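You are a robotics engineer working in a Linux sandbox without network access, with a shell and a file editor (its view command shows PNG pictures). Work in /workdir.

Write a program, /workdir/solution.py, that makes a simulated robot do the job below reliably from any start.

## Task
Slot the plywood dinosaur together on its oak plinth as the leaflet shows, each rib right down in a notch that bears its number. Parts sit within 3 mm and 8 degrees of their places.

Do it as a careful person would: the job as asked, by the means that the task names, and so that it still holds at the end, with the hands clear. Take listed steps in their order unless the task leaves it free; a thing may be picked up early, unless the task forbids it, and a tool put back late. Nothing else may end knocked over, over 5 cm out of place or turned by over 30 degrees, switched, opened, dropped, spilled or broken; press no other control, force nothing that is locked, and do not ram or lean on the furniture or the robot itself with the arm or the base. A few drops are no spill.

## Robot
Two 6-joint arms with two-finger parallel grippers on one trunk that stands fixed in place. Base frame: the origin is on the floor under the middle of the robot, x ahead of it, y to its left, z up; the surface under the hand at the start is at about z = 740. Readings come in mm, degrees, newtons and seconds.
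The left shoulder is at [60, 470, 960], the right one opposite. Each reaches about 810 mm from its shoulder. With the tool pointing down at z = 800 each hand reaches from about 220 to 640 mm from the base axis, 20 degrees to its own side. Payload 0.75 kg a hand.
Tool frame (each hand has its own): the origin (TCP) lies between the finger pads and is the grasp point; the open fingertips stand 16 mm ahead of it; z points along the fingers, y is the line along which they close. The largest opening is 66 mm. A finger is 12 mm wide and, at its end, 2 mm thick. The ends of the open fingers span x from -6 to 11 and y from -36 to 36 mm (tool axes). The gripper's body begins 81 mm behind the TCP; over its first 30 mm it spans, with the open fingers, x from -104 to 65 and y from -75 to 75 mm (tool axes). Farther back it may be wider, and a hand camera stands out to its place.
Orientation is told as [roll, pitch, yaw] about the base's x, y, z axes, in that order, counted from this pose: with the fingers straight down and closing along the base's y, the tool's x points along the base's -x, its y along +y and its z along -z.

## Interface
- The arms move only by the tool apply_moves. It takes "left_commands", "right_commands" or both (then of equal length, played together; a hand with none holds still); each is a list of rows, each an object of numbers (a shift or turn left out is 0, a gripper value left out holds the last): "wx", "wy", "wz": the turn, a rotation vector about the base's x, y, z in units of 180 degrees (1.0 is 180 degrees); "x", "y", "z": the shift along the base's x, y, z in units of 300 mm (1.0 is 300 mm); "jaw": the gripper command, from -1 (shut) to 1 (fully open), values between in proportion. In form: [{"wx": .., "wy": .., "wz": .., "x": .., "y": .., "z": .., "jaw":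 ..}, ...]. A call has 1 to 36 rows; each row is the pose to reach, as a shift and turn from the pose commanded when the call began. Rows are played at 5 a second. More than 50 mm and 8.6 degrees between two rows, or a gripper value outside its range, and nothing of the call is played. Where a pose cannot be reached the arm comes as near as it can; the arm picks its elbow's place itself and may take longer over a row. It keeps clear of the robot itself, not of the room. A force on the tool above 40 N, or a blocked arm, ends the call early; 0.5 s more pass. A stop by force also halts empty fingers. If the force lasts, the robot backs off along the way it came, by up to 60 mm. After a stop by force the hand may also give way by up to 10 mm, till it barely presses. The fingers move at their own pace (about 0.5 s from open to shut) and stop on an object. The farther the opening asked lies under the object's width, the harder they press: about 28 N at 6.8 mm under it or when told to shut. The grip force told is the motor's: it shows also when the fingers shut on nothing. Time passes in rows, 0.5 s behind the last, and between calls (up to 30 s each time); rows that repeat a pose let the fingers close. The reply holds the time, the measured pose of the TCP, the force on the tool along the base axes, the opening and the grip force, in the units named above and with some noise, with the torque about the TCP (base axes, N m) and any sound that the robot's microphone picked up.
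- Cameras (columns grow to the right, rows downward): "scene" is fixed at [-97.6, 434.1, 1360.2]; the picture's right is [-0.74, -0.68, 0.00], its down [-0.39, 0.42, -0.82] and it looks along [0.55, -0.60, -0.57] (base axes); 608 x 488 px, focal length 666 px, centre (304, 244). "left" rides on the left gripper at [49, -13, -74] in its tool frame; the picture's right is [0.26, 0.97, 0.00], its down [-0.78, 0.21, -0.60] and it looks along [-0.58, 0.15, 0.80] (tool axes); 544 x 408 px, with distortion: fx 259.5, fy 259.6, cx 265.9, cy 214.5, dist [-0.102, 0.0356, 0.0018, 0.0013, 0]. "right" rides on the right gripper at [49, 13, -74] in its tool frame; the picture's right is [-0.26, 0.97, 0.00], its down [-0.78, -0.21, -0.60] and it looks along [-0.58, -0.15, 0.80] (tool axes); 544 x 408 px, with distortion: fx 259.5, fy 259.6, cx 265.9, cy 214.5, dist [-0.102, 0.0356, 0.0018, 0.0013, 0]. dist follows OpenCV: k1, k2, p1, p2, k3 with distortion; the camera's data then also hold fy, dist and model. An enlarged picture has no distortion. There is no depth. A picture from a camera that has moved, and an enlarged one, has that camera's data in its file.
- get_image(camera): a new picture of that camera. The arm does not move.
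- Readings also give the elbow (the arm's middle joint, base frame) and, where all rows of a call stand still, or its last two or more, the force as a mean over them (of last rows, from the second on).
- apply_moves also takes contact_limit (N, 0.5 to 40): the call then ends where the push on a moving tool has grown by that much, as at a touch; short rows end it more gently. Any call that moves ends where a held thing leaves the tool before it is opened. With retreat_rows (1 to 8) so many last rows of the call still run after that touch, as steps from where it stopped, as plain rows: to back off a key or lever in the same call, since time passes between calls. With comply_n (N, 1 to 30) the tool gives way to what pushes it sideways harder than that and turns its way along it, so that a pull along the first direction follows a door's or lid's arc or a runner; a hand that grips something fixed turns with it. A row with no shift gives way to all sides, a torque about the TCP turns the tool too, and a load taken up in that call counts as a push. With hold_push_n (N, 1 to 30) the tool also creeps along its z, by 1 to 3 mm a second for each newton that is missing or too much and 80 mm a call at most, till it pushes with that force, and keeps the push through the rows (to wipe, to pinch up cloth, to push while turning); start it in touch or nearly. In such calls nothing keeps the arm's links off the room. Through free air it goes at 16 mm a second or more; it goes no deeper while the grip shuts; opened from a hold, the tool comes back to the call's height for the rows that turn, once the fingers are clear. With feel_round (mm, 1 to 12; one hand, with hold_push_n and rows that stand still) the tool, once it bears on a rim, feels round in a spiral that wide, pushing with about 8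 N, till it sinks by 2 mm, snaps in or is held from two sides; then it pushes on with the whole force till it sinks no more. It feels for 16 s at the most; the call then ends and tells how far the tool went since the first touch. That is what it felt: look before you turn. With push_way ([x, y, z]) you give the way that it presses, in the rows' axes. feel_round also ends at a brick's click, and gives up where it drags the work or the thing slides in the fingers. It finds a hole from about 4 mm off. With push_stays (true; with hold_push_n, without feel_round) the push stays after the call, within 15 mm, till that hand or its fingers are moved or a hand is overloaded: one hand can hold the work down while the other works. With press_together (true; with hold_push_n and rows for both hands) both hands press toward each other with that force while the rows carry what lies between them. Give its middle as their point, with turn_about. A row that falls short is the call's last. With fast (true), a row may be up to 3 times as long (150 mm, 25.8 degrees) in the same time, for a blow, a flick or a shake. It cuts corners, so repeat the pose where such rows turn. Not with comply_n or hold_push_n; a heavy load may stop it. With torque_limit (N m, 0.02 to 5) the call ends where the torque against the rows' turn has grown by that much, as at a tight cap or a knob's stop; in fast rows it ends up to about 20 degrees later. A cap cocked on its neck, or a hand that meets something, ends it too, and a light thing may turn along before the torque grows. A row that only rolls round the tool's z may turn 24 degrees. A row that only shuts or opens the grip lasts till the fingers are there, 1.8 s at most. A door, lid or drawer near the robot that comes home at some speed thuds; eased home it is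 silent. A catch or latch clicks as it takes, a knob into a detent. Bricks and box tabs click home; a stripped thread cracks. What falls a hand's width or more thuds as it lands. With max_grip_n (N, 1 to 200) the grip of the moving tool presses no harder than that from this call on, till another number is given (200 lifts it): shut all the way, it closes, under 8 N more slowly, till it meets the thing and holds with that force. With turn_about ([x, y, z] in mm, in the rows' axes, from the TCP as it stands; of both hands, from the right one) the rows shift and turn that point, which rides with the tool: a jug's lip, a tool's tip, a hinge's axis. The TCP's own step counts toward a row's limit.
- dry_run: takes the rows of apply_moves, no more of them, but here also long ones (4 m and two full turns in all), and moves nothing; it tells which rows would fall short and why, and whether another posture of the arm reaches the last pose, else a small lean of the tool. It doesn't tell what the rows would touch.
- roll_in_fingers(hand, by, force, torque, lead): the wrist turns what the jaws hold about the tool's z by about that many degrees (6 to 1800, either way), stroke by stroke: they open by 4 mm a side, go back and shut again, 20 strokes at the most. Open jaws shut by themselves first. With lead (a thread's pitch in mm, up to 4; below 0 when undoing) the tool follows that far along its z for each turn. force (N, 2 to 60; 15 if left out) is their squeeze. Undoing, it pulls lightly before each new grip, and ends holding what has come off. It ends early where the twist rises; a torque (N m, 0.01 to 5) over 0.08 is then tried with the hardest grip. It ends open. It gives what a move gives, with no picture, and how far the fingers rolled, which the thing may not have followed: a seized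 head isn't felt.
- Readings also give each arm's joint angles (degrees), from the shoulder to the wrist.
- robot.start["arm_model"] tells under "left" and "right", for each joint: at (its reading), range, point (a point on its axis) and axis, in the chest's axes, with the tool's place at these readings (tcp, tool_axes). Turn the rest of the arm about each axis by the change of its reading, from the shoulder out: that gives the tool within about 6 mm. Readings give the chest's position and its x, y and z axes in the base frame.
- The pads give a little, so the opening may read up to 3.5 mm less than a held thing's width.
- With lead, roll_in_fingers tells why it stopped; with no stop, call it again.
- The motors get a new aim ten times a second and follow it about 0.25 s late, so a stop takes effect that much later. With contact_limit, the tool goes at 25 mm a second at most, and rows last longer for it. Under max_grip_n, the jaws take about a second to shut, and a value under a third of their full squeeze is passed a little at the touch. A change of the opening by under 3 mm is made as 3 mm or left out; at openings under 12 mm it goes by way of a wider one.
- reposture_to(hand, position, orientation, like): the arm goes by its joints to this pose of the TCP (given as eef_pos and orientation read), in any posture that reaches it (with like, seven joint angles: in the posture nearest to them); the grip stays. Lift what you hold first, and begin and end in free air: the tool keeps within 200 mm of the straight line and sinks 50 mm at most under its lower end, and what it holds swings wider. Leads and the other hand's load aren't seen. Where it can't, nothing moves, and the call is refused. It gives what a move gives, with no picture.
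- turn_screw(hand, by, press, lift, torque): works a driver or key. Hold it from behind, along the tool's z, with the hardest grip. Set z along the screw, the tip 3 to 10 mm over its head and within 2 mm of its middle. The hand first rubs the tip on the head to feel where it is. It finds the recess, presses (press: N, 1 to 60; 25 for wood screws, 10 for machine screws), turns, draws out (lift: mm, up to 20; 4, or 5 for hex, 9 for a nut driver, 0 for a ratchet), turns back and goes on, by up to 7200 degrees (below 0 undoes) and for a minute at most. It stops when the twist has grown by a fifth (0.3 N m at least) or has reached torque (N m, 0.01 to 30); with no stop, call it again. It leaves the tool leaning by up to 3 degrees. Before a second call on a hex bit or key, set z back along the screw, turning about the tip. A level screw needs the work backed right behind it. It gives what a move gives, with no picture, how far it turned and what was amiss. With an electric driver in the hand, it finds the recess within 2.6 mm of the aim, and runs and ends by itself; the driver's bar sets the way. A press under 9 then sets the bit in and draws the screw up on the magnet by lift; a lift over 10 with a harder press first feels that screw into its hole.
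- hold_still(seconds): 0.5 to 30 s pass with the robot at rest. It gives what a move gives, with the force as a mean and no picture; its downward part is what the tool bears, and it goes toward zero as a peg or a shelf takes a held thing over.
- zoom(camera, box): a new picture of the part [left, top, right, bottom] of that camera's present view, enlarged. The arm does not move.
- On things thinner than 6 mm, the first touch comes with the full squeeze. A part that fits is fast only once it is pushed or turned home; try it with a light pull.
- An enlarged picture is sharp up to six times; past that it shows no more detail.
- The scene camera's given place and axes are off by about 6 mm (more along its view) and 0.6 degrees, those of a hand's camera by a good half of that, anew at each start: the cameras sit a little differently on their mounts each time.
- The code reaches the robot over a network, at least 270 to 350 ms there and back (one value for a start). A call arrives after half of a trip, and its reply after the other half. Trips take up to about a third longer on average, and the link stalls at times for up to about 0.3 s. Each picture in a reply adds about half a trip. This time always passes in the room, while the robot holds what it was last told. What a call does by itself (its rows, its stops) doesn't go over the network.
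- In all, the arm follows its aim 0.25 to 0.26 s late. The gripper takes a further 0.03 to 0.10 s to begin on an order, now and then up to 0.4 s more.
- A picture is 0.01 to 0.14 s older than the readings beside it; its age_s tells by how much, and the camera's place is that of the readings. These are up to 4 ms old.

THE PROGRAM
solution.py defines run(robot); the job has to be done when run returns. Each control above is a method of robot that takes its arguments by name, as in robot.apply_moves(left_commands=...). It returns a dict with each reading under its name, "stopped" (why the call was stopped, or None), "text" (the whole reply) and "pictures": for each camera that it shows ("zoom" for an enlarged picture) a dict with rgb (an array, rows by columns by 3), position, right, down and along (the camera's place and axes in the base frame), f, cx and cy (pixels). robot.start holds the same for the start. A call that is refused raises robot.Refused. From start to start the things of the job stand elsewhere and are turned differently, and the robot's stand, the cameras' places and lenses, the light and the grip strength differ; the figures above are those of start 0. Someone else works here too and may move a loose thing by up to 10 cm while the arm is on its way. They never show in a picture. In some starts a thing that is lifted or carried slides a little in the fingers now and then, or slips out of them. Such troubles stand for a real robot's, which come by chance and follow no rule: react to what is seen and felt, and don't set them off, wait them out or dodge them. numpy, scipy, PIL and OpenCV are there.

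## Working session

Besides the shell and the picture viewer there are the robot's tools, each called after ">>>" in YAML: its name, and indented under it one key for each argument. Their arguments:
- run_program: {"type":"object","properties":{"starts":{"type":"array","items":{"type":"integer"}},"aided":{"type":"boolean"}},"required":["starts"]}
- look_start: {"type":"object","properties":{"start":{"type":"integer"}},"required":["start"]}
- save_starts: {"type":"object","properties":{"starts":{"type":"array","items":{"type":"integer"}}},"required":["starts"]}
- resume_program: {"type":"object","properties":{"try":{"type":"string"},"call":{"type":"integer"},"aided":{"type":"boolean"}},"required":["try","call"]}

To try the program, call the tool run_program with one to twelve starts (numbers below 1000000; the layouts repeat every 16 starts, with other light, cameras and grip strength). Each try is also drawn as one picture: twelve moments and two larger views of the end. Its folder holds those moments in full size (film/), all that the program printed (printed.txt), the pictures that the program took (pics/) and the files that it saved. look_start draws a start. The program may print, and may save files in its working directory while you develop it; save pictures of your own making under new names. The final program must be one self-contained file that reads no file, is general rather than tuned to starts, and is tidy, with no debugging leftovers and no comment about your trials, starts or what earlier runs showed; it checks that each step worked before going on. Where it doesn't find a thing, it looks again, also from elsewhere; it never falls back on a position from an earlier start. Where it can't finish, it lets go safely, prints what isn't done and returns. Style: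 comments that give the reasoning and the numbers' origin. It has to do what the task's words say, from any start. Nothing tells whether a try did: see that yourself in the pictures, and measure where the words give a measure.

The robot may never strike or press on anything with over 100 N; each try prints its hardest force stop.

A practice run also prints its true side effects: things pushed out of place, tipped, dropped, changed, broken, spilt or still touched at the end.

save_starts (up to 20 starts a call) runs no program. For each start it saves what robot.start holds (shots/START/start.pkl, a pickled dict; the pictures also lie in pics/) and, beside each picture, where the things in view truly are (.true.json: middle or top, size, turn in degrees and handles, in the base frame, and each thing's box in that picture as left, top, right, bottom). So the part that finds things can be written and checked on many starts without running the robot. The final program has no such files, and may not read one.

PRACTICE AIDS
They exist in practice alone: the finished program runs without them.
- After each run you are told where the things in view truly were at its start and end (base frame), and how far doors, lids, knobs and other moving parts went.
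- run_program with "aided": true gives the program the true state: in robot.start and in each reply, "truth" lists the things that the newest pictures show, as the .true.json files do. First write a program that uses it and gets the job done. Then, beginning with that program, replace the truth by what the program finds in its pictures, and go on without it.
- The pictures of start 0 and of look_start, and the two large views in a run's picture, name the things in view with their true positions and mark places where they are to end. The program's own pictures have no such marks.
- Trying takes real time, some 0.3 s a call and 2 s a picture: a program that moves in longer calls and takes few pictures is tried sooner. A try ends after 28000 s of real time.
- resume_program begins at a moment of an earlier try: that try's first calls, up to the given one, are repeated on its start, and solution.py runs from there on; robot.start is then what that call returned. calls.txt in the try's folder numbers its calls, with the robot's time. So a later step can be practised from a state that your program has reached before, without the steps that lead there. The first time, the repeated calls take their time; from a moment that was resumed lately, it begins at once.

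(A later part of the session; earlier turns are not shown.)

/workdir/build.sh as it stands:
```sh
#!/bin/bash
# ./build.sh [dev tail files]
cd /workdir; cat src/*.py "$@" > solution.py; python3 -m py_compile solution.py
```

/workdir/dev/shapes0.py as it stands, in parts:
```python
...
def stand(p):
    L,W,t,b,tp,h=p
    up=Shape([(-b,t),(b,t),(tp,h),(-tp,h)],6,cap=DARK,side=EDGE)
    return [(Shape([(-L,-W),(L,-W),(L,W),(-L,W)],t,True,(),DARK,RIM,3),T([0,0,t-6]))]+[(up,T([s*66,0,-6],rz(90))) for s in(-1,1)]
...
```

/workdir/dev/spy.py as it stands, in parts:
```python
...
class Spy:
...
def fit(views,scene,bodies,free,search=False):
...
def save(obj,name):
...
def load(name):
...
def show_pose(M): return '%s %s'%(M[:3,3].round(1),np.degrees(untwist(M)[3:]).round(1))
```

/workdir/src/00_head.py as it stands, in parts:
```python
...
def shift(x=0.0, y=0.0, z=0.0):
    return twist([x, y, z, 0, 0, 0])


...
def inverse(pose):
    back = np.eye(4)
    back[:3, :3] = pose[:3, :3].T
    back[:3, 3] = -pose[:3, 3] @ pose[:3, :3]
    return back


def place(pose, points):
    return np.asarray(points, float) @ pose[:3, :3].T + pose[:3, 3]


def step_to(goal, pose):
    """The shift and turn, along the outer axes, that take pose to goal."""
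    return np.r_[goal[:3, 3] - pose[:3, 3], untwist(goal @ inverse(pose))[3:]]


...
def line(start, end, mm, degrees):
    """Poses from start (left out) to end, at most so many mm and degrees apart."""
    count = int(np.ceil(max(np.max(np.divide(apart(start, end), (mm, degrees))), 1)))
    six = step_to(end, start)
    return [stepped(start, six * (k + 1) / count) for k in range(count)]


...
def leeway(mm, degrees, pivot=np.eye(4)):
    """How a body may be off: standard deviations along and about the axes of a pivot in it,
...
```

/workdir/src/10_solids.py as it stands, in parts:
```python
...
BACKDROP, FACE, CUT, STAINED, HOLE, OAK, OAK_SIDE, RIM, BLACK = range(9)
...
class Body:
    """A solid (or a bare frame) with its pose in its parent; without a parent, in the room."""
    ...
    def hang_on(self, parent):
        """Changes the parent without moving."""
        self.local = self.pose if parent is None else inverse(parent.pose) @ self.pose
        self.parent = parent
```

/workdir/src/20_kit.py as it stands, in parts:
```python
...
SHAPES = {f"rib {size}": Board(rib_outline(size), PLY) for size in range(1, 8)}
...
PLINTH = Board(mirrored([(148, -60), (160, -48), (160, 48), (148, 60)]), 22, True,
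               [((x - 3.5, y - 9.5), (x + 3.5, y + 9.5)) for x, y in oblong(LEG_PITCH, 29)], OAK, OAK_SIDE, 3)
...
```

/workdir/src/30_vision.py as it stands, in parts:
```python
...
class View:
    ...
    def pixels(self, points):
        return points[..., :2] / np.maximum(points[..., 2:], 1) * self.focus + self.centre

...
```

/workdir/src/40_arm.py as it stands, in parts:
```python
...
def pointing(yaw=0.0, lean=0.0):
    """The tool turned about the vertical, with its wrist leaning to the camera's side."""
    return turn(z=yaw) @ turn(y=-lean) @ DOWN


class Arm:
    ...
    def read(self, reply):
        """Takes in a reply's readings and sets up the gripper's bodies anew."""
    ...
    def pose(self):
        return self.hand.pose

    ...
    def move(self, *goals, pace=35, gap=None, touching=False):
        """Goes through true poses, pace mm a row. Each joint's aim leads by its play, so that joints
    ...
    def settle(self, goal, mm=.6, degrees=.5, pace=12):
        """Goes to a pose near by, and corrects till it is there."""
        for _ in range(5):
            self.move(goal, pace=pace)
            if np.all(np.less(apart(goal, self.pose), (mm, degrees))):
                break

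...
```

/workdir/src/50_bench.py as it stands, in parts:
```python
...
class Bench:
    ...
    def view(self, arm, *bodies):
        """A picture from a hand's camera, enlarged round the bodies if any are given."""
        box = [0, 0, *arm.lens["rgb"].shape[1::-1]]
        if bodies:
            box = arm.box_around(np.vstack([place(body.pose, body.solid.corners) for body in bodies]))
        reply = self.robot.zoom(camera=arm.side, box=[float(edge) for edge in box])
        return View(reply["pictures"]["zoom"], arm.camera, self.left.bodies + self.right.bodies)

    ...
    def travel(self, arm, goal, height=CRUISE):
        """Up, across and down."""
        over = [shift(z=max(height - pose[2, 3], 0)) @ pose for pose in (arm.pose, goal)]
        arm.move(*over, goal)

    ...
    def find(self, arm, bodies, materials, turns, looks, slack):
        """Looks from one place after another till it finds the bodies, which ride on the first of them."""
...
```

View /workdir/start0/pics/000_scene.png

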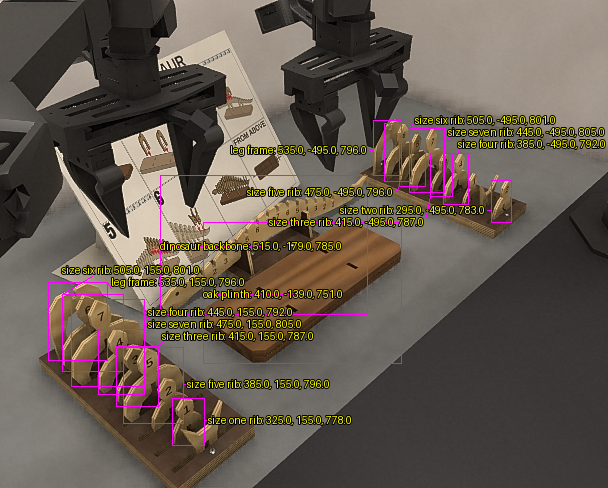

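```bash
cd /workdir; ls runs runs/009_start0 runs/009_start0/pics | head -120; cat runs/009_start0/printed.txt | tail -12; cat runs/009_start0/calls.txt | tail -5; cat mont.py
```

```text
runs:
002_start1
003_start0
004_start0
005_start8
006_start0
006_start1
006_start2
006_start8
007_start14
007_start9
008_start9
009_start0

runs/009_start0:
bench.pkl
calls.txt
film
film.png
o003_f1_0_.jpg
o005_f2_0_leftrack.jpg
o005_f3_0_leftrack.jpg
o005_f4_0_leftrack.jpg
o005_f5_0_leftrack.jpg
o008_f6_0_.jpg
o010_f10_0_rightrack.jpg
o010_f7_0_rightrack.jpg
o010_f8_0_rightrack.jpg
o010_f9_0_rightrack.jpg
o012_f11_0_leftrack.jpg
o014_f12_0_leftrack.jpg
o016_f13_0_leftrack.jpg
o018_f14_0_leftrack.jpg
o021_f15_0_rightrack.jpg
o023_f16_0_rightrack.jpg
o025_f17_0_rightrack.jpg
o027_f18_0_rightrack.jpg
o029_f19_0_backbone'sstand.jpg
o029_f20_0_backbone'sstand.jpg
o029_f21_0_backbone'sstand.jpg
o029_f22_0_backbone'sstand.jpg
o031_f23_0_backbone'sstand.jpg
o033_f24_0_backbone'sstand.jpg
o035_f25_0_backbone'sstand.jpg
o037_f26_0_leftrack.jpg
o040_f27_0_backbone'sstand.jpg
o040_f28_0_leftrack.jpg
o040_f29_0_rightrack.jpg
o040_f30_0_backbone'sstand.jpg
o040_f31_0_rightrack.jpg
o040_f32_0_leftrack.jpg
o040_f33_0_leftrack.jpg
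o040_f34_0_rightrack.jpg
o040_f35_0_backbone'sstand.jpg
o040_f36_0_leftrack.jpg
o040_f37_0_rightrack.jpg
o040_f38_0_backbone'sstand.jpg
o040_f39_0_leftrack.jpg
o040_f40_0_rightrack.jpg
o040_f41_0_backbone'sstand.jpg
o040_f42_0_rightrack.jpg
o040_f43_0_rightrack.jpg
o040_f44_0_leftrack.jpg
o040_f45_0_rightrack.jpg
o040_f46_0_backbone'sstand.jpg
o040_f47_0_rightrack.jpg
o040_f48_0_backbone'sstand.jpg
o040_f49_0_leftrack.jpg
o040_f50_0_rightrack.jpg
o040_f51_0_backbone'sstand.jpg
o040_f52_0_rightrack.jpg
o040_f53_0_backbone'sstand.jpg
o040_f54_0_leftrack.jpg
o040_f55_0_rightrack.jpg
o040_f56_0_backbone'sstand.jpg
o040_f57_0_leftrack.jpg
o040_f58_0_backbone'sstand.jpg
o040_f59_0_leftrack.jpg
o040_f60_0_rightrack.jpg
o040_f61_0_backbone'sstand.jpg
pics
printed.txt
solution.py

runs/009_start0/pics:
000_left.json
000_left.png
000_right.json
000_right.png
000_scene.json
000_scene.png
004_zoom.json
004_zoom.png
006_zoom.json
006_zoom.png
010_zoom.json
010_zoom.png
013_zoom.json
013_zoom.png
016_zoom.json
016_zoom.png
018_zoom.json
018_zoom.png
021_zoom.json
021_zoom.png
024_zoom.json
024_zoom.png
028_zoom.json
028_zoom.png
031_zoom.json
031_zoom.png
033_zoom.json
033_zoom.png
036_zoom.json
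036_zoom.png
039_zoom.json
039_zoom.png
042_zoom.json
042_zoom.png
044_zoom.json
  fit58@40 | backbone's stand d=[-0.1  0.1 -0.4] [ 0.1 -0.2 -0.1] sup 0.87/474 0.2s
  fit59@40 | left rack d=[ 0.1 -0.5  0.5] [-0.2  0.   0. ] sup 0.77/1159 0.3s
  fit60@40 | right rack d=[-0.8  0.   1.4] [-0.1  0.1  0.1] sup 0.85/460 0.2s
  fit61@40 | backbone's stand d=[ 0.1  0.2 -0.2] [-0.1  0.1  0.1] sup 0.66/559 0.2s
survey 40 calls 93.0 s; real 85.78350329399109
left [-0.57  0.38 -0.34 -0.32  0.75 -0.45] [ 1.52  0.66 -0.73] [ 0.05 -0.29 -0.04] [-0.22 -0.04  0.2 ] [-0.07 -0.04  0.05] mount [ 50.4 -12.1 -74.8] [-31.3 -23.9  72.3]
right [ 1.05 -0.19 -0.46 -1.1   0.21  0.54] [-1.52 -0.66  0.03] [-0.03  0.4   0.04] [-0.11 -0.35  0.36] [-0.15 -0.09  0.06] mount [ 47.   11.  -74.5] [-25.8 -33.4 100.9]
left rack [414.4 159.  758.4] [0.  0.  0.6]
right rack [ 422.  -491.7  758.4] [0.  0.  0.7]
backbone's stand [ 518.1 -165.4  746.4] [  0.    0.  -89.3]
['spike', 'rib 1', 'rib 2', 'rib 5', 'rib 3', 'rib 4', 'rib 7', 'rib 6', 'leg frame', 'rib 2', 'spike', 'rib 1', 'rib 4', 'rib 3', 'rib 7', 'rib 5', 'rib 6', 'leg frame']
saved at 41
37 83.2 s zoom
38 89.5 s apply_moves
39 93.0 s apply_moves
40 93.3 s zoom
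41 122.2 s apply_moves
import sys
from PIL import Image, ImageDraw
def mont(files,out,cols=2,scale=1.0,label=True):
    ims=[Image.open(f).convert('RGB') for f in files]
    if scale!=1: ims=[i.resize((int(i.width*scale),int(i.height*scale)),Image.LANCZOS) for i in ims]
    w=max(i.width for i in ims);h=max(i.height for i in ims)
    rows=(len(ims)+cols-1)//cols
    m=Image.new('RGB',(w*cols,h*rows))
    for k,(i,f) in enumerate(zip(ims,files)):
        if label: ImageDraw.Draw(i).text((3,3),f.split('/')[-1],fill=(255,255,0))
        m.paste(i,((k%cols)*w,(k//cols)*h))
    m.save(out)
if __name__=='__main__':
    mont(sys.argv[4:],sys.argv[1],int(sys.argv[2]),float(sys.argv[3]))
```

```bash
cd /workdir; cat > dev/t3.py <<'EOF'
def raw(b,arm,name,*bodies):
    v=b.view(arm,*bodies); cv2.imwrite('r_%s.png'%name,np.uint8(v.rgb)[...,::-1]); return v
def run(robot):
    global SPY
    SPY=robot=Spy(robot); t=_tm.time()
    b=load('/workdir/runs/009_start0/bench.pkl'); L,R=b.left,b.right
    for a in (L,R): a.read(robot.start)
    pl=Body(PLINTH,shift(z=b.table+22),name='plinth')
    c=b.stand.pose[:3,3]
    v=b.find(R,[pl],(OAK,),range(0,180,5),[(c+(-100,0,0),1060,0,0)],leeway(12,4))
    print('plinth',show_pose(pl.pose))
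    out={}
    # gripper pictures
    R.grip(6)
    P=shift(400,-170,960)
    for k,yaw in enumerate((0,90,-90,45)):
        b.travel(R,P@pointing(yaw,0))
        if k==0: b.travel(L,shift(400,40,1020)@pointing(-90,50))
        out['g%d'%k]=(raw(b,L,'g%d'%k),R.pose,R.gap)
    b.travel(L,shift(400,20,960)@pointing(-90,45))
    rack=b.racks[R]
    for part in [p for p in b.parts if p.parent is rack][::-1]:
        top=part.solid.corners[:,2].max()
        tip,lean=((-3,77),0) if part.name=='leg frame' else ((-14,33),35) if part.name=='spike' else ((0,top-18),20)
        grip=shift(tip[0],0,tip[1])@pointing(0,lean)@shift(x=-3.6,z=-16)
        goal=part.pose@grip
        R.grip(13)
        b.travel(R,shift(z=45)@goal)
        R.settle(shift(z=35)@goal); print(part.name,'hover',step_to(shift(z=35)@goal,R.pose)*[1,1,1,57,57,57],'gap',R.gap)
        v=raw(b,R,'h_'+part.name[-1],part)
        fit([v],b.things,[part],{part:leeway((3,1,.5),(2,1,1))})
        goal=part.pose@grip
        R.move(goal,pace=10); print('  down',step_to(goal,R.pose)*[1,1,1,57,57,57])
        R.settle(goal); print('  settled',step_to(goal,R.pose)*[1,1,1,57,57,57], SPY.last['right_force'])
        R.grip(0); print('  gripped',R.gap,SPY.last['right_gripper_force'],step_to(goal,R.pose)*[1,1,1,57,57,57], SPY.last['right_force'])
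        at=R.pose; part.hang_on(R.hand); R.held=part
        R.move(shift(z=25)@at,pace=6,touching=True); print('  lifted',step_to(shift(z=25)@at,R.pose)*[1,1,1,57,57,57],R.gap, SPY.last['right_force'])
        show=shift(400,-110,885)@inverse(part.local)
        b.travel(R,show,990)
        v1=raw(b,L,'p_'+part.name[-1],part); v2=raw(b,R,'o_'+part.name[-1],part)
        fit([v1,v2],b.things,[part],{part:leeway((2,1,2),(1,3,1))})
        out[part.name]=(v1,v2,part.pose,R.pose)
        b.travel(R,shift(z=25)@at,990); R.settle(shift(z=17)@at)
        R.move(at,pace=5,touching=True); print('  back',step_to(at,R.pose)*[1,1,1,57,57,57], SPY.last['right_force'])
        R.grip(13); part.hang_on(rack); R.held=None
        R.move(shift(z=45)@at,pace=12)
    print('play',np.degrees(R.play))
    save(out,'out.pkl'); print('calls',robot.n,_tm.time()-t)
EOF
./build.sh dev/spy.py dev/t3.py
```

```text
(no output)
```

>>> resume_program:
  try: "runs/009_start0"
  call: 41

```text
start 0: the program ran to its end; ended at 591 s after 243 calls; force stops 0; side effects: none; picture: runs/010_start0/film.png
truly, at the start (base frame, mm): oak plinth middle [410.0, -139.0, 751.0], turned 90.0 degrees; leg frame middle [535.0, 155.0, 796.0], turned 0.0 degrees; leg frame middle [535.0, -495.0, 796.0], turned 0.0 degrees; dinosaur backbone middle [515.0, -179.0, 785.0], turned -90.0 degrees; size one rib middle [325.0, 155.0, 778.0], turned 0.0 degrees; size two rib middle [295.0, -495.0, 783.0], turned 0.0 degrees; size three rib middle [415.0, 155.0, 787.0], turned 0.0 degrees; size four rib middle [385.0, -495.0, 792.0], turned 0.0 degrees; size five rib middle [385.0, 155.0, 796.0], turned 0.0 degrees; size six rib middle [505.0, -495.0, 801.0], turned 0.0 degrees;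 size seven rib middle [475.0, 155.0, 805.0], turned 0.0 degrees; size seven rib middle [445.0, -495.0, 805.0], turned 0.0 degrees; size six rib middle [505.0, 155.0, 801.0], turned 0.0 degrees; size five rib middle [475.0, -495.0, 796.0], turned 0.0 degrees; size four rib middle [445.0, 155.0, 792.0], turned 0.0 degrees; size three rib middle [415.0, -495.0, 787.0], turned 0.0 degrees
truly, at the end (base frame, mm): oak plinth middle [410.0, -139.0, 751.0], turned 90.0 degrees; leg frame middle [535.0, 155.0, 796.0], turned 0.0 degrees; leg frame middle [535.0, -497.0, 796.0], turned 0.0 degrees; dinosaur backbone middle [515.0, -179.0, 785.0], turned -90.0 degrees; size one rib middle [325.0, 155.0, 778.0], turned 0.0 degrees; size two rib middle [303.0, -495.0, 795.0], turned -1.0 degrees; size three rib middle [415.0, 155.0, 787.0], turned 0.0 degrees; size four rib middle [385.0, -492.0, 792.0], turned 0.0 degrees; size five rib middle [385.0, 155.0, 796.0], turned 0.0 degrees; size six rib middle [504.0, -494.0, 801.0], turned 0.0 degrees; size seven rib middle [475.0, 155.0, 805.0], turned 0.0 degrees; size seven rib middle [449.0, -494.0, 805.0], turned 0.0 degrees; size six rib middle [505.0, 155.0, 801.0], turned 0.0 degrees; size five rib middle [473.0, -503.0, 802.0], turned -1.0 degrees; size four rib middle [445.0, 155.0, 792.0], turned 0.0 degrees; size three rib middle [415.0, -494.0, 787.0], turned 0.0 degrees
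0.1   0.17] [-0.1, -0.4, 2.1]
  gripped 5.4 28.4 [ 0.53  0.26  0.55  0.   -0.19  0.14] [0.3, 0.1, 6.0]
  lifted [ 0.63  0.03  2.86 -0.15 -0.02 -0.15] 5.4 [-0.2, 1.3, -3.7]
  fit13@180 | rib 3 d=[0.  0.1 4.9] [-1.   0.1 -0.5] sup 0.40/99 0.64/58 0.1s
  back [-0.19 -0.82 -0.6  -0.1   0.1   0.23] [0.4, -1.6, 2.0]
rib 4 hover [-1.13  0.48 -0.93  0.13  0.21 -0.01] gap 13.7
  fit14@194 | rib 4 d=[-0.2 -0.3  0. ] [ 0.1  0.2 -0.2] sup 0.80/82 0.0s
  down [ 1.25  0.08 -0.02 -0.34 -0.15 -0.34]
  settled [ 0.63  0.15 -0.13 -0.05  0.05  0.13] [-2.2, 0.3, 1.0]
  gripped 5.4 27.5 [ 1.05  0.27 -0.52 -0.34 -0.05 -0.01] [-1.2, 1.6, 0.4]
  lifted [ 2.05  0.71  0.75 -0.12 -0.59 -0.04] 5.4 [0.2, -0.2, -4.9]
  fit15@205 | rib 4 d=[-0.8  0.5  4.2] [-0.9  0.6 -0.6] sup 0.26/99 0.72/69 0.1s
  back [ -3.05  -3.09 -10.61  -0.3    1.11   0.53] [-1.0, 1.8, 20.6]
rib 1 hover [-0.35  0.08  1.35  0.12  0.32  0.02] gap 13.7
  fit16@218 | rib 1 d=[ 0.2 -0.2 -0. ] [-0.  -0.  -0.2] sup 0.52/56 0.0s
  down [ 2.35 -1.43 -0.47 -0.42 -0.41 -0.13]
  settled [-0.4   0.51 -0.79 -0.03  0.06  0.04] [0.3, -0.7, -4.0]
  gripped 5.4 27.5 [-0.61  0.92 -0.99  0.08  0.06 -0.16] [-0.2, 0.3, -0.3]
  lifted [ 0.15  0.69  0.54  0.08 -0.12  0.02] 5.4 [0.6, 0.7, -3.6]
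  fit17@229 | rib 1 d=[-0.9 -0.5  0.2] [ 0.3  2.2 -0.4] sup 0.11/62 0.72/47 0.1s
  back [-4.9   0.26 -9.33 -0.02  1.77  0.66] [-1.8, 0.0, 24.9]
spike hover [-0.62  0.44 -0.7  -0.15  0.15  0.14] gap 13.7
  fit18@243 | spike d=[-0.3 -0.2 -0.1] [-0.2  0.1 -0.3] sup 0.65/62 0.0s
  down [-0.03 -0.61 -1.03  0.04  0.22 -0.19]
  settled [-1.34  0.4  -1.13  0.06 -0.18 -0.07] [-3.4, 2.3, 1.5]
  gripped 5.0 27.8 [-1.34  0.39 -1.13  0.06 -0.1  -0.12] [-3.5, 1.3, 1.8]
  lifted [-0.06 -0.31  2.08 -0.03 -0.04  0.14] 5.0 [-0.9, 0.2, -4.9]
  fit19@254 | spike d=[ 0.3 -0.8 -0.1] [ 0.1 -1.6  0.1] sup 0.16/74 0.28/25 0.1s
  back [-2.79 -0.17 -7.6  -0.1   0.64  0.27] [-4.6, -3.2, 25.4]
rib 2 hover [ 0.03 -0.03 -0.24  0.04 -0.11 -0.12] gap 13.3
  fit20@268 | rib 2 d=[ 0.3  0.2 -0. ] [ 0.1 -0.  -0.2] sup 0.76/58 0.0s
  down [-0.96  0.06 -1.85  0.14  0.28  0.09]
  settled [ 0.05 -0.12 -0.23 -0.06 -0.01 -0.01] [1.4, -0.2, 2.7]
  gripped 5.4 28.4 [ 0.27  0.08 -0.03 -0.26 -0.    0.38] [0.3, -0.1, 7.4]
  lifted [ 0.71  0.21 -0.49 -0.01  0.33  0.2 ] 5.4 [0.8, 0.9, -5.6]
  fit21@275 | rib 2 d=[-0.5 -0.3  0.3] [-0.5  2.  -0.4] sup 0.15/72 0.60/53 0.1s
  back [-6.77  0.43 -9.42 -0.3   1.94  0.55] [-1.9, 0.2, 29.5]
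play [0.08 0.84 0.24 0.09 0.1  0.17]
calls 284 352.5726194381714
```

```bash
cd /workdir/runs/010_start0; head -42 printed.txt; python3 ../../mont.py /tmp/m.png 3 1 r_p_e.png r_p_6.png r_p_5.png r_p_7.png r_p_3.png r_p_4.png r_p_1.png r_p_2.png r_o_2.png; python3 ../../mont.py /tmp/g.png 2 1.3 r_g?.png; ls
```

```text
  fit1@43 S | plinth d=[ 0.2 -0.9 -0.1] [ 0.1 -0.   0.8] sup 0.86/300 0.1s
  fit2@43 S | plinth d=[12.2  1.5  6.5] [-0.3 -0.9  1.2] sup 0.34/243 0.1s
  fit3@43 S | plinth d=[-16.9  -1.1   2.5] [4.1 0.3 0.8] sup 0.45/451 0.1s
plinth [ 412.9 -135.8  762.3] [ 0.1  0.1 90.8]
leg frame hover [ 0.18  0.59 -1.36  0.08 -0.27 -0.27] gap 12.6
  fit4@62 | leg frame d=[-0.3 -0.1 -0. ] [ 0.2  0.2 -0.2] sup 0.89/92 0.1s
  down [-0.48  0.38 -3.41 -0.07  0.29 -0.03]
  settled [ 1.01  0.2   2.1   0.03 -0.1   0.06] [8.9, -1.1, -0.5]
  gripped 5.0 28.0 [ 1.21  0.3   1.9   0.03 -0.   -0.04] [7.8, -0.6, 0.9]
  lifted [-1.06  0.97  0.33  0.03  0.09 -0.14] 5.0 [-0.4, -0.4, -4.1]
  fit5@73 | leg frame d=[0.2 2.  1.5] [ 0.  -0.3  0.4] sup 0.86/161 0.49/68 0.1s
  back [ -3.02   1.04 -11.45   0.19   1.3    0.11] [2.8, -0.6, 19.7]
rib 6 hover [-0.5   0.01  0.29  0.07 -0.03  0.3 ] gap 13.3
  fit6@89 | rib 6 d=[-0.8 -0.4 -0. ] [-0.   0.3  0.2] sup 0.79/85 0.0s
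  down [ 2.12 -0.09  0.18 -0.04 -0.07 -0.24]
  settled [-0.29  0.56  0.97  0.15  0.22 -0.04] [3.6, -1.3, -2.2]
  gripped 5.4 28.2 [ 0.31  0.18  0.77  0.26 -0.06 -0.03] [6.4, -2.3, 0.2]
  lifted [-1.48 -1.05 -0.81 -0.16 -0.11  0.03] 5.4 [0.4, 0.9, -4.0]
  fit7@100 | rib 6 d=[0.6 0.1 4.7] [-0.4  0.1 -0.4] sup 0.72/134 0.82/82 0.1s
  back [ -3.11   0.32 -11.41  -0.12   1.31   0.49] [1.0, -2.5, 18.5]
rib 5 hover [ 0.69 -1.08  1.52  0.02 -0.04  0.12] gap 12.6
  fit8@117 | rib 5 d=[-0.4 -0.6 -0. ] [ 0.   0.3 -0.2] sup 0.77/86 0.0s
  down [ 0.69 -1.11 -1.08 -0.27 -0.17 -0.21]
  settled [ 1.24 -0.1   1.29  0.32 -0.07 -0.38] [0.3, 0.0, 0.1]
  gripped 5.4 28.1 [ 1.34 -0.19  1.29  0.32 -0.07 -0.38] [-0.1, -0.2, 0.8]
  lifted [-1.27 -0.73 -0.32 -0.25 -0.02 -0.04] 5.4 [0.0, 0.1, -3.9]
  fit9@128 | rib 5 d=[0.6 1.  5.4] [-0.6 -0.3 -0.3] sup 0.67/127 0.73/79 0.1s
  back [ -3.29   0.25 -11.5   -0.29   0.64   0.16] [0.9, -1.7, 18.9]
rib 7 hover [-0.02 -0.79  0.81  0.03 -0.06 -0.27] gap 12.6
  fit10@145 | rib 7 d=[-0.2 -0.1 -0. ] [ 0.1  0.1 -0.1] sup 0.80/85 0.0s
  down [ 1.69  0.23  0.52 -0.34  0.13  0.26]
  settled [ 1.17 -0.26  0.21  0.06 -0.06 -0.4 ] [0.3, -0.3, 2.4]
  gripped 5.4 27.8 [ 1.38 -0.25  0.41 -0.04 -0.15 -0.44] [2.3, -2.3, 6.4]
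  lifted [ 1.02  0.02  0.77 -0.04 -0.3  -0.24] 5.4 [0.0, 0.1, -4.1]
  fit11@156 | rib 7 d=[-0.   0.7  6. ] [-0.7  0.1  0.1] sup 0.62/151 0.78/81 0.1s
  back [ -2.17  -1.37 -11.7   -0.32   1.29   0.3 ] [-2.3, 0.2, 18.9]
rib 3 hover [ 0.16  0.12  0.38 -0.06 -0.33  0.19] gap 12.6
  fit12@169 | rib 3 d=[-0.  -0.2  0. ] [ 0.  -0.  -0.2] sup 0.64/83 0.0s
  down [ 0.83  0.34 -1.56 -0.01  0.36  0.05]
  settled [ 0.23  0.35 -0.15  0.   -0.1   0.17] [-0.1, -0.4, 2.1]
  gripped 5.4 28.4 [ 0.53  0.26  0.55  0.   -0.19  0.14] [0.3, 0.1, 6.0]
  lifted [ 0.63  0.03  2.86 -0.15 -0.02 -0.15] 5.4 [-0.2, 1.3, -3.7]
calls.txt
film
film.png
o043_f1_0_plinth.jpg
o043_f2_0_plinth.jpg
o043_f3_0_plinth.jpg
o062_f4_0_legframe.jpg
o073_f5_0_legframe.jpg
o073_f5_1_legframe.jpg
o089_f6_0_rib6.jpg
o100_f7_0_rib6.jpg
o100_f7_1_rib6.jpg
o117_f8_0_rib5.jpg
o128_f9_0_rib5.jpg
o128_f9_1_rib5.jpg
o145_f10_0_rib7.jpg
o156_f11_0_rib7.jpg
o156_f11_1_rib7.jpg
o169_f12_0_rib3.jpg
o180_f13_0_rib3.jpg
o180_f13_1_rib3.jpg
o194_f14_0_rib4.jpg
o205_f15_0_rib4.jpg
o205_f15_1_rib4.jpg
o218_f16_0_rib1.jpg
o229_f17_0_rib1.jpg
o229_f17_1_rib1.jpg
o243_f18_0_spike.jpg
o254_f19_0_spike.jpg
o254_f19_1_spike.jpg
o268_f20_0_rib2.jpg
o275_f21_0_rib2.jpg
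o275_f21_1_rib2.jpg
out.pkl
pics
printed.txt
r_g0.png
r_g1.png
r_g2.png
r_g3.png
r_h_1.png
r_h_2.png
r_h_3.png
r_h_4.png
r_h_5.png
r_h_6.png
r_h_7.png
r_h_e.png
r_o_1.png
r_o_2.png
r_o_3.png
r_o_4.png
r_o_5.png
r_o_6.png
r_o_7.png
r_o_e.png
r_p_1.png
r_p_2.png
r_p_3.png
r_p_4.png
r_p_5.png
r_p_6.png
r_p_7.png
r_p_e.png
solution.py
```

View /tmp/m.png

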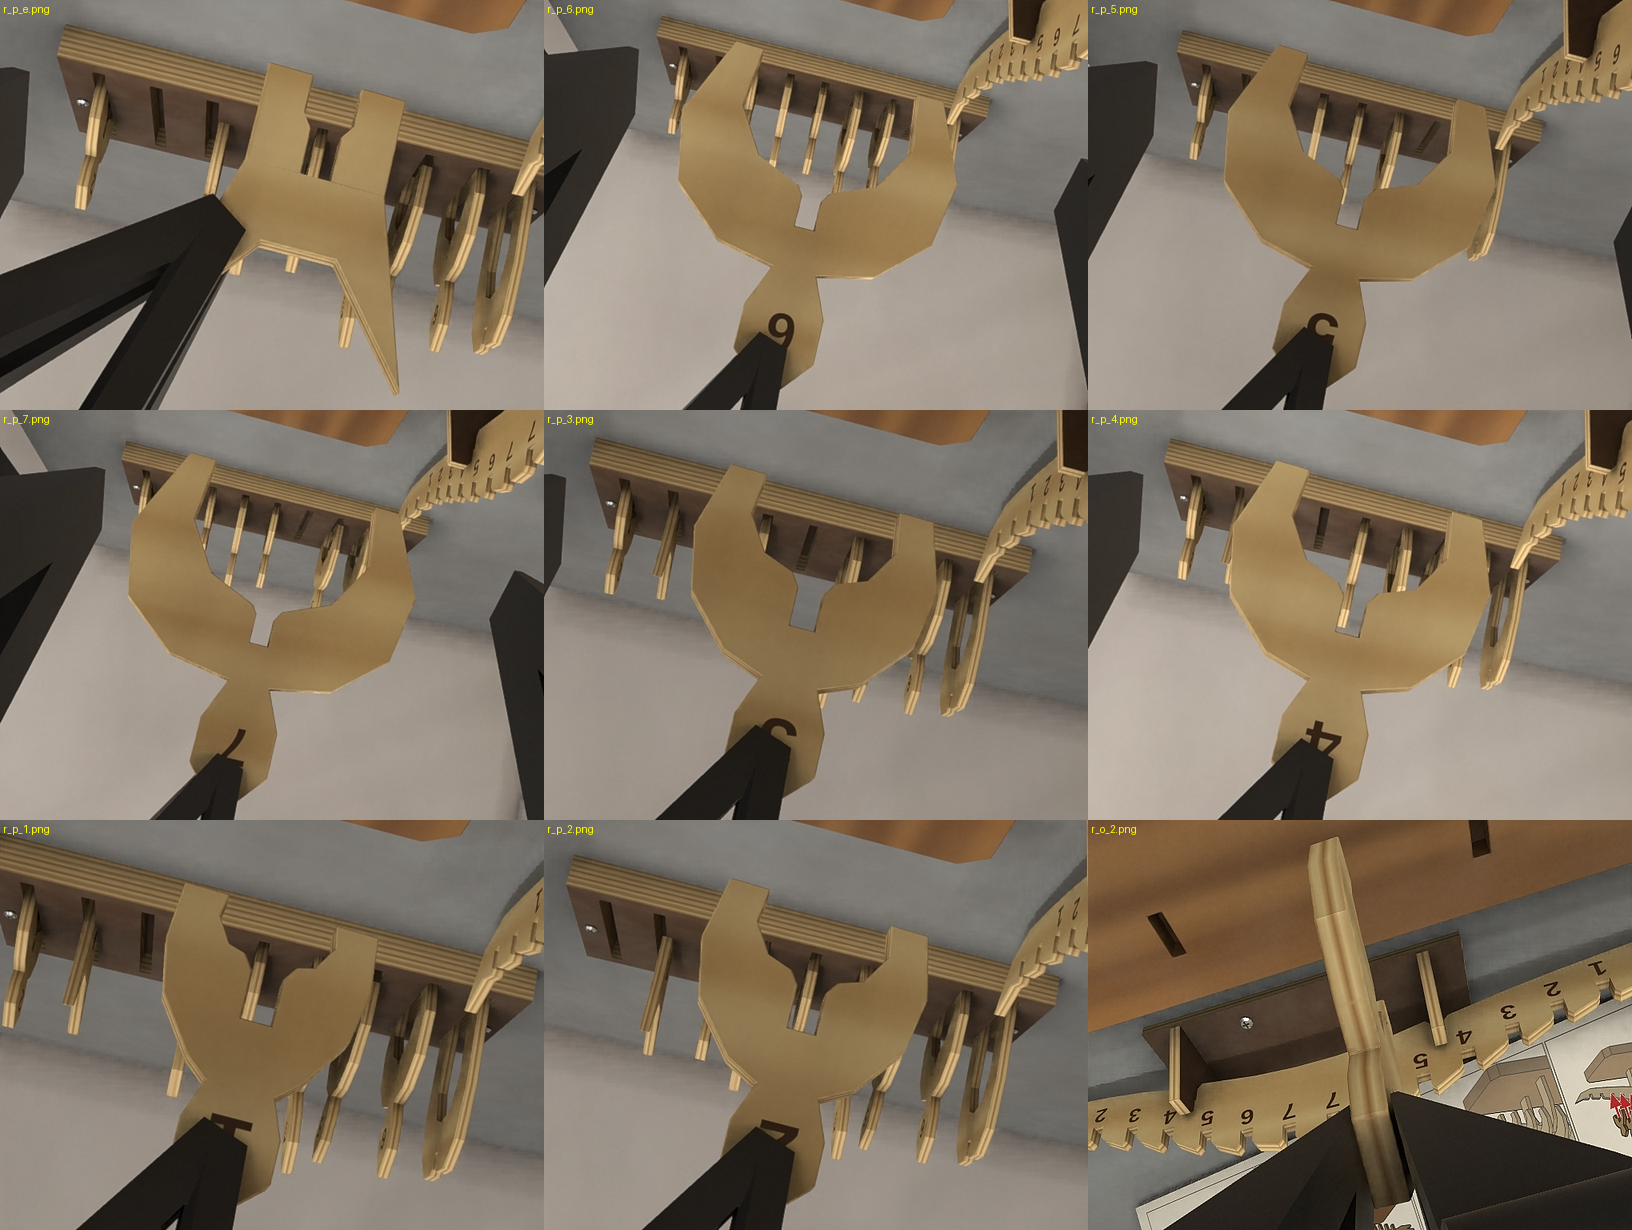

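View /tmp/g.png

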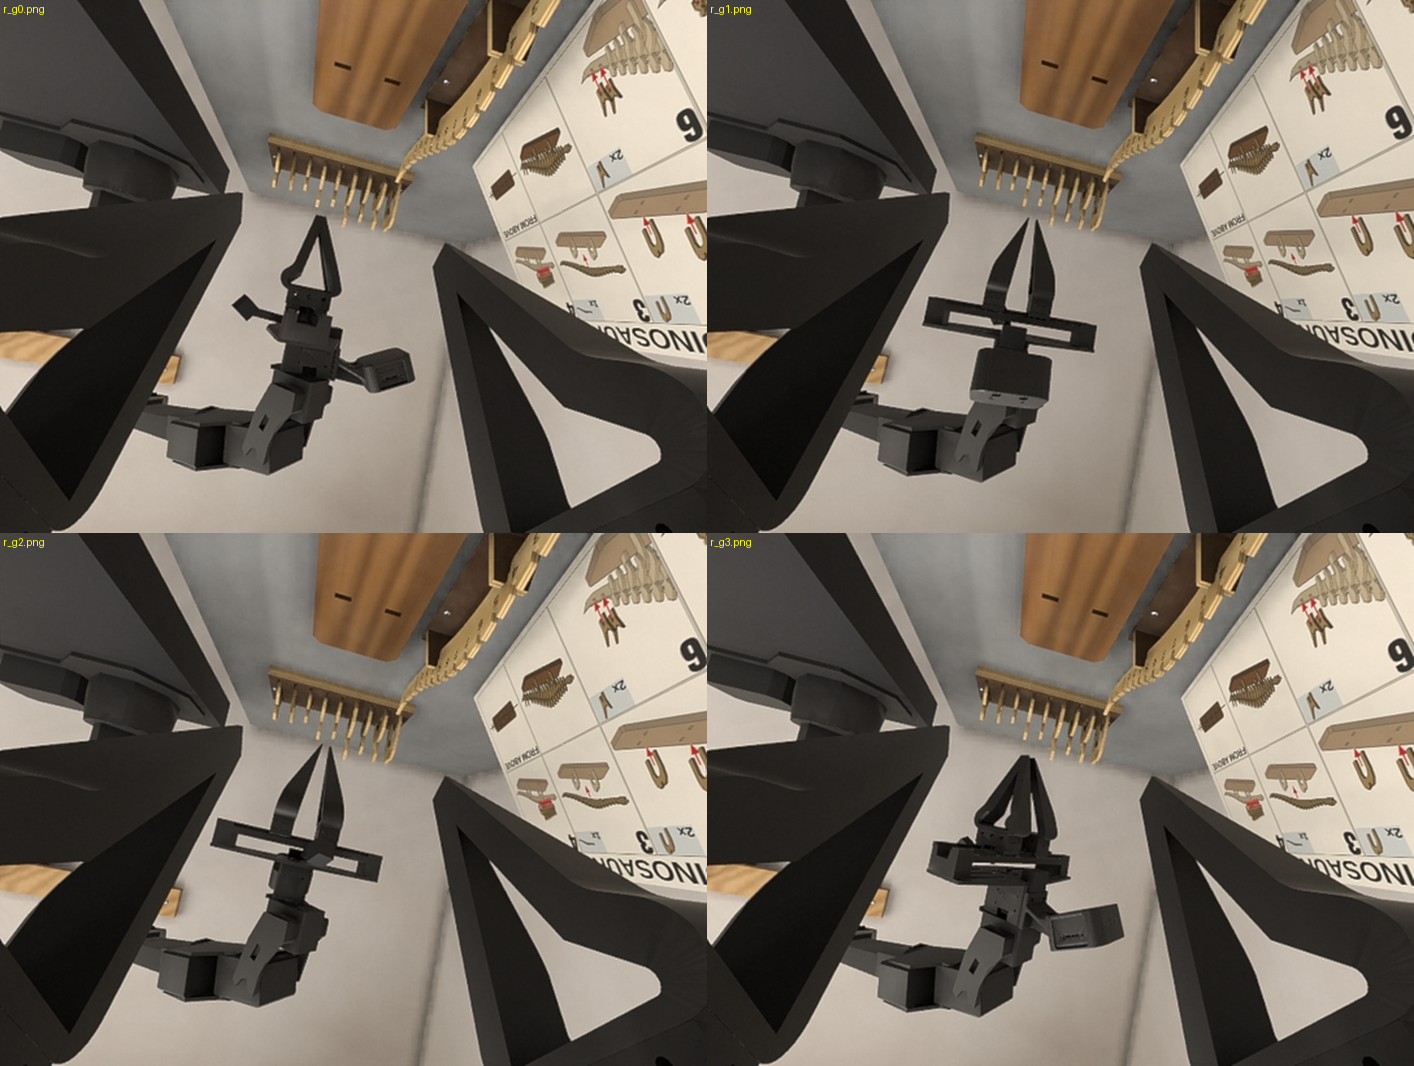

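```bash
cd /workdir; cat > dev/off.py <<'EOF'
# offline loader
import glob
exec(''.join(open(f).read() for f in sorted(glob.glob('/workdir/src/*.py'))))
exec(open('/workdir/dev/spy.py').read())
def rect(view,pose,x0,x1,z0,z1,k=8,y=0):
    X,Z=np.meshgrid(np.arange(x0,x1,1/k)+.5/k,np.arange(z1,z0,-1/k)-.5/k)
    P=place(inverse(view.camera.pose)@pose,np.dstack([X,np.full_like(X,y),Z]))
    return np.uint8(np.clip(cv2.remap(view.rgb,np.float32(view.pixels(P)),None,cv2.INTER_CUBIC),0,255))
def grid(im,x0,x1,z0,z1,k,step=10):
    im=im.copy(); o=im.copy()
    for x in range(int(np.ceil(x0/step))*step,int(x1),step):
        cv2.line(o,(int((x-x0)*k),0),(int((x-x0)*k),im.shape[0]),(0,255,255),1); cv2.putText(im,str(x),(int((x-x0)*k)+1,12),0,.4,(255,255,0),1)
    for z in range(int(np.ceil(z0/step))*step,int(z1),step):
        cv2.line(o,(0,int((z1-z)*k)),(im.shape[1],int((z1-z)*k)),(0,255,255),1); cv2.putText(im,str(z),(1,int((z1-z)*k)-2),0,.4,(255,255,0),1)
    return cv2.addWeighted(im,.75,o,.25,0)
def poly(im,pts,x0,z1,k,c=(255,0,0)):
    p=np.int32(np.c_[(np.array(pts)[:,0]-x0)*k-.5,(z1-np.array(pts)[:,1])*k-.5]*16); cv2.polylines(im,[p],True,c,1,cv2.LINE_AA,4); return im
EOF
cat > /tmp/a.py <<'EOF'
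exec(open('/workdir/dev/off.py').read())
o=load('/workdir/runs/010_start0/out.pkl')
ims=[]
for n in ['rib 1','rib 3','rib 7','leg frame','spike','rib 5']:
    v1,v2,P,H=o[n]; P=shift(400,-110,885)@inverse(np.eye(4))@np.eye(4); P=o[n][2]
    side=np.sign(place(inverse(P),v1.camera.pose[:3,3])[1]); print(n,place(inverse(P),v1.camera.pose[:3,3]))
    im=grid(rect(v1,P,-56,56,-10,122,5,3*side),-56,56,-10,122,5); ims.append(poly(im,SHAPES[n].outline,-56,122,5))
cv2.imwrite('/tmp/m.png',np.vstack([np.hstack(ims[:3]),np.hstack(ims[3:])])[...,::-1])
EOF
python3 /tmp/a.py
```

```text
rib 1 [-17.5  221.51  97.65]
rib 3 [-14.68 218.09 100.91]
rib 7 [-15.05 217.26  98.15]
leg frame [-13.72 217.44  89.4 ]
spike [ -9.04 220.39 102.91]
rib 5 [-15.04 217.83  98.94]
```

View /tmp/m.png

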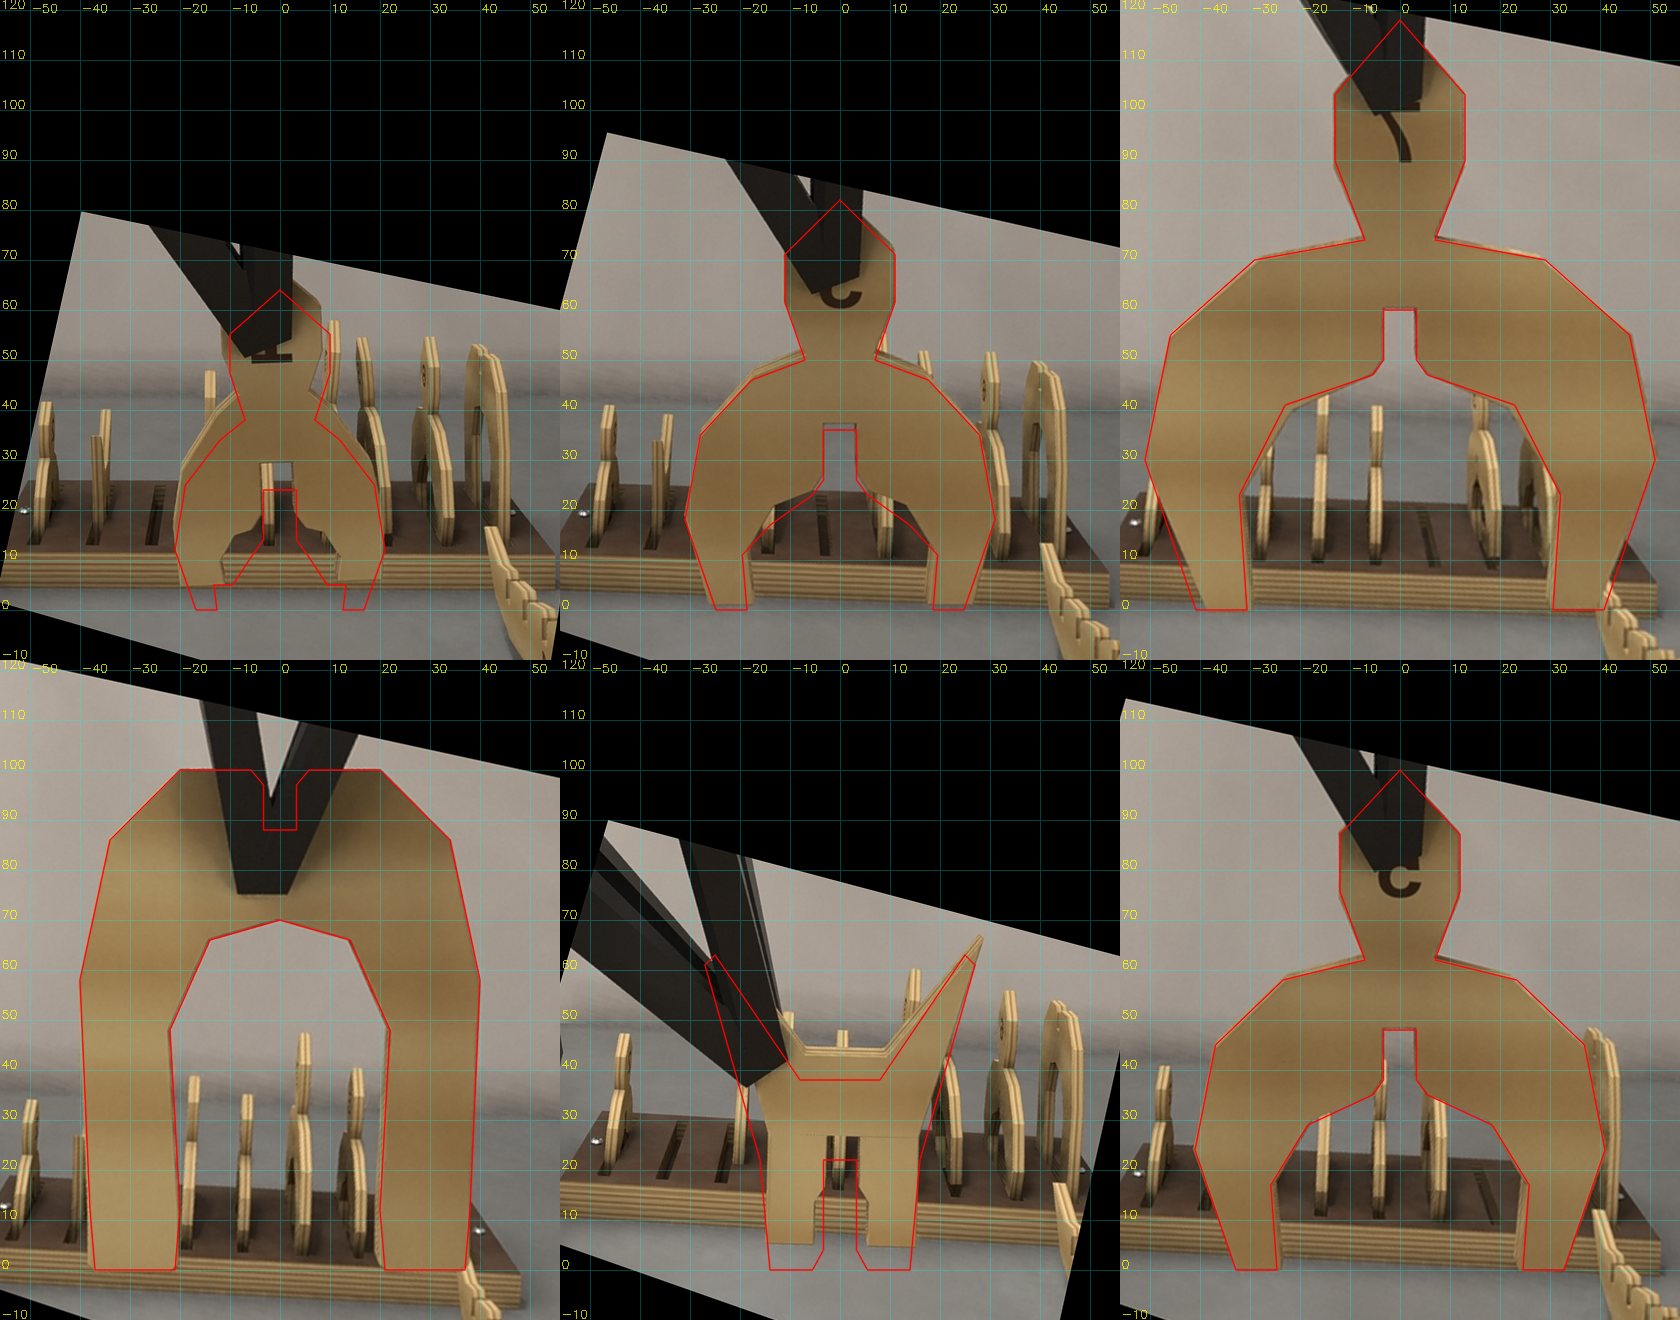

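```bash
cd /workdir; python3 - <<'EOF'
import json,glob,numpy as np
for f in sorted(glob.glob('runs/010_start0/pics/*.json')):
    j=json.load(open(f))
    if j['position'][1]>0: print(f[-14:],j['position'],np.round(j['along'],4),j.get('age_s'))
print(j)
EOF
cat dev/an2.py dev/an3.py dev/an4.py | head -60; ls runs/005_start8 runs/004_start0 runs/003_start0
```

```text
/063_zoom.json [386.7, 124.6, 1024.3] [ 0.1548 -0.9847 -0.0801] 0.023
/066_zoom.json [387.2, 123.7, 1024.7] [ 0.1534 -0.985  -0.0789] 0.04
/069_zoom.json [387.3, 122.8, 1024.6] [ 0.1519 -0.9853 -0.079 ] 0.04
/071_zoom.json [387.4, 122.5, 1024.2] [ 0.1511 -0.9853 -0.0797] 0.027
/094_zoom.json [387.7, 103.0, 976.1] [ 0.1664 -0.9751 -0.1466] 0.028
/125_zoom.json [388.3, 102.9, 973.9] [ 0.1643 -0.9748 -0.1511] 0.044
/156_zoom.json [388.2, 102.8, 972.9] [ 0.164  -0.9745 -0.153 ] 0.019
/187_zoom.json [388.3, 102.8, 972.6] [ 0.164  -0.9744 -0.1535] 0.04
/213_zoom.json [388.3, 102.8, 972.5] [ 0.164  -0.9744 -0.1536] 0.041
/240_zoom.json [388.3, 102.8, 972.5] [ 0.164  -0.9744 -0.1537] 0.022
/266_zoom.json [388.3, 102.8, 972.5] [ 0.164  -0.9744 -0.1537] 0.029
/293_zoom.json [388.3, 102.8, 972.5] [ 0.164  -0.9744 -0.1537] 0.035
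/315_zoom.json [388.3, 102.8, 972.5] [ 0.164  -0.9744 -0.1537] 0.037
{'position': [324.6, -101.8, 996.3], 'right': [0.2636, 0.9615, 0.0778], 'down': [0.5032, -0.2059, 0.8393], 'along': [0.8229, -0.1822, -0.5382], 'f': 566.3, 'cx': 290.8, 'cy': 408.5, 'age_s': 0.045}
import sys; sys.path.insert(0,'/workdir/dev')
from vis1 import *
from scipy.optimize import least_squares
for run in sys.argv[1:]:
  d=pickle.load(open(run+'/log.pkl','rb')); res=pickle.load(open(run+'/fit.pkl','rb'))
  for h in('right','left'):
    ch=Chain(d['start']['arm_model'][h],np.array([0,0,960.])); R=[r for r in res if r['h']==h and r['info']['good']>.4]
    Q=[ch.ik(r['tool'],np.radians(r['read'][h+'_joint angles'])[J6])[0] for r in R]; N=nominal_mount(h)
    print(run,h,len(R),'ik-read',np.degrees(np.std([q-np.radians(r['read'][h+'_joint angles'])[J6] for q,r in zip(Q,R)],0)))
    def tau(q):
        G,J=ch.fk(q,True); return J[2]/500
    def f(x,use):
        x=x*use; out=[]
        for q,r in zip(Q,R):
            G=T(x[12:15],rotv(np.radians(x[15:18])))@ch.fk(q+np.radians(x[:6]+x[18:24]*tau(q)+x[24:30]*(q-np.mean(Q,0))))@T(x[6:9],rotv(np.radians(x[9:12])))
            e=inv(G)@r['true']@inv(N); out.append(np.r_[e[:3,3],np.degrees(logr(e[:3,:3]))*4])
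        return np.r_[np.ravel(out),x*.05]
    for name,idx in(('tool',range(6,12)),('dq+tool',range(12)),('+base',range(18)),('dq+tool+sag',[*range(12),*range(18,24)]),('+base+sag',range(24)),('+gain',range(30))):
        use=np.zeros(30); use[list(idx)]=1
        s=least_squares(f,np.zeros(30),args=(use,)); e=s.fun[:-30].reshape(-1,6)
        print('  ',name,'rms',e.std(0)/[1,1,1,4,4,4],'\n       x',(s.x*use)[list(idx)].round(1))
import sys; sys.path.insert(0,'/workdir/dev')
from vis1 import *
for run in sys.argv[1:]:
  d=pickle.load(open(run+'/log.pkl','rb'))
  for h in('right','left'):
    ch=Chain(d['start']['arm_model'][h],np.array([0,0,960.])); rows=[]; qp=np.radians(d['start'][h+'_joint angles'])[J6]; cp=None
    for tag,r,cmd in d['log']:
        M=T(r[h+'_eef_pos'],Rot.from_euler('xyz',r[h+'_orientation'],degrees=True).as_matrix()@R0)
        q=ch.ik(M,np.radians(r[h+'_joint angles'])[J6])[0]; qc=ch.ik(cmd[h],q)[0]
        if cp is None or np.abs(cp-qc).max()>1e-3:
            G,J=ch.fk(q,True); W=G@T([0,0,-110]); Jw=J[2]+np.cross(J[3:].T,W[:3,3]-G[:3,3])[:,2]
            rows.append((np.degrees(q-qp),np.degrees(qc-q),Jw/500))
        qp=q; cp=qc
    D,L,G=map(np.array,zip(*rows))
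    print(run,h,len(D))
    for j in range(6):
        k=np.abs(D[:,j])>2.5; s=np.sign(D[k,j]); g=G[k,j]
        A=np.c_[np.ones(k.sum()),s]; x=np.linalg.lstsq(A,L[k,j],rcond=None)[0]; e0=(A@x-L[k,j]).std()
        A=np.c_[np.ones(k.sum()),s,g,s*np.abs(g)]; x2=np.linalg.solve(A.T@A+np.diag([0,0,1e-3,1e-3]),A.T@L[k,j])
        print('  j',j,k.sum(),x,round(e0,3),'|',x2,(A@x2-L[k,j]).std().round(3),'g',g.min().round(2),g.max().round(2))
import sys; sys.path.insert(0,'/workdir/dev')
from vis1 import *
run,h=sys.argv[1:3]
d=pickle.load(open(run+'/log.pkl','rb'))
ch=Chain(d['start']['arm_model'][h],np.array([0,0,960.])); qp=np.radians(d['start'][h+'_joint angles'])[J6]
np.set_printoptions(formatter={'float':lambda v:'%6.2f'%v})
for tag,r,cmd in d['log'][int(sys.argv[3]):int(sys.argv[4])]:
    M=T(r[h+'_eef_pos'],Rot.from_euler('xyz',r[h+'_orientation'],degrees=True).as_matrix()@R0)
    q=ch.ik(M,np.radians(r[h+'_joint angles'])[J6])[0]; qc=ch.ik(cmd[h],q)[0]
    print('%5.1f'%r['t'],np.degrees(q-qp),np.degrees(qc-q),diff(cmd[h],M)[:3]); qp=q
print(r['text'])
runs/003_start0:
calls.txt
film
film.png
log.pkl
pics
printed.txt
solution.py

runs/004_start0:
calls.txt
film
film.png
log.pkl
pics
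printed.txt
solution.py

runs/005_start8:
pics
```

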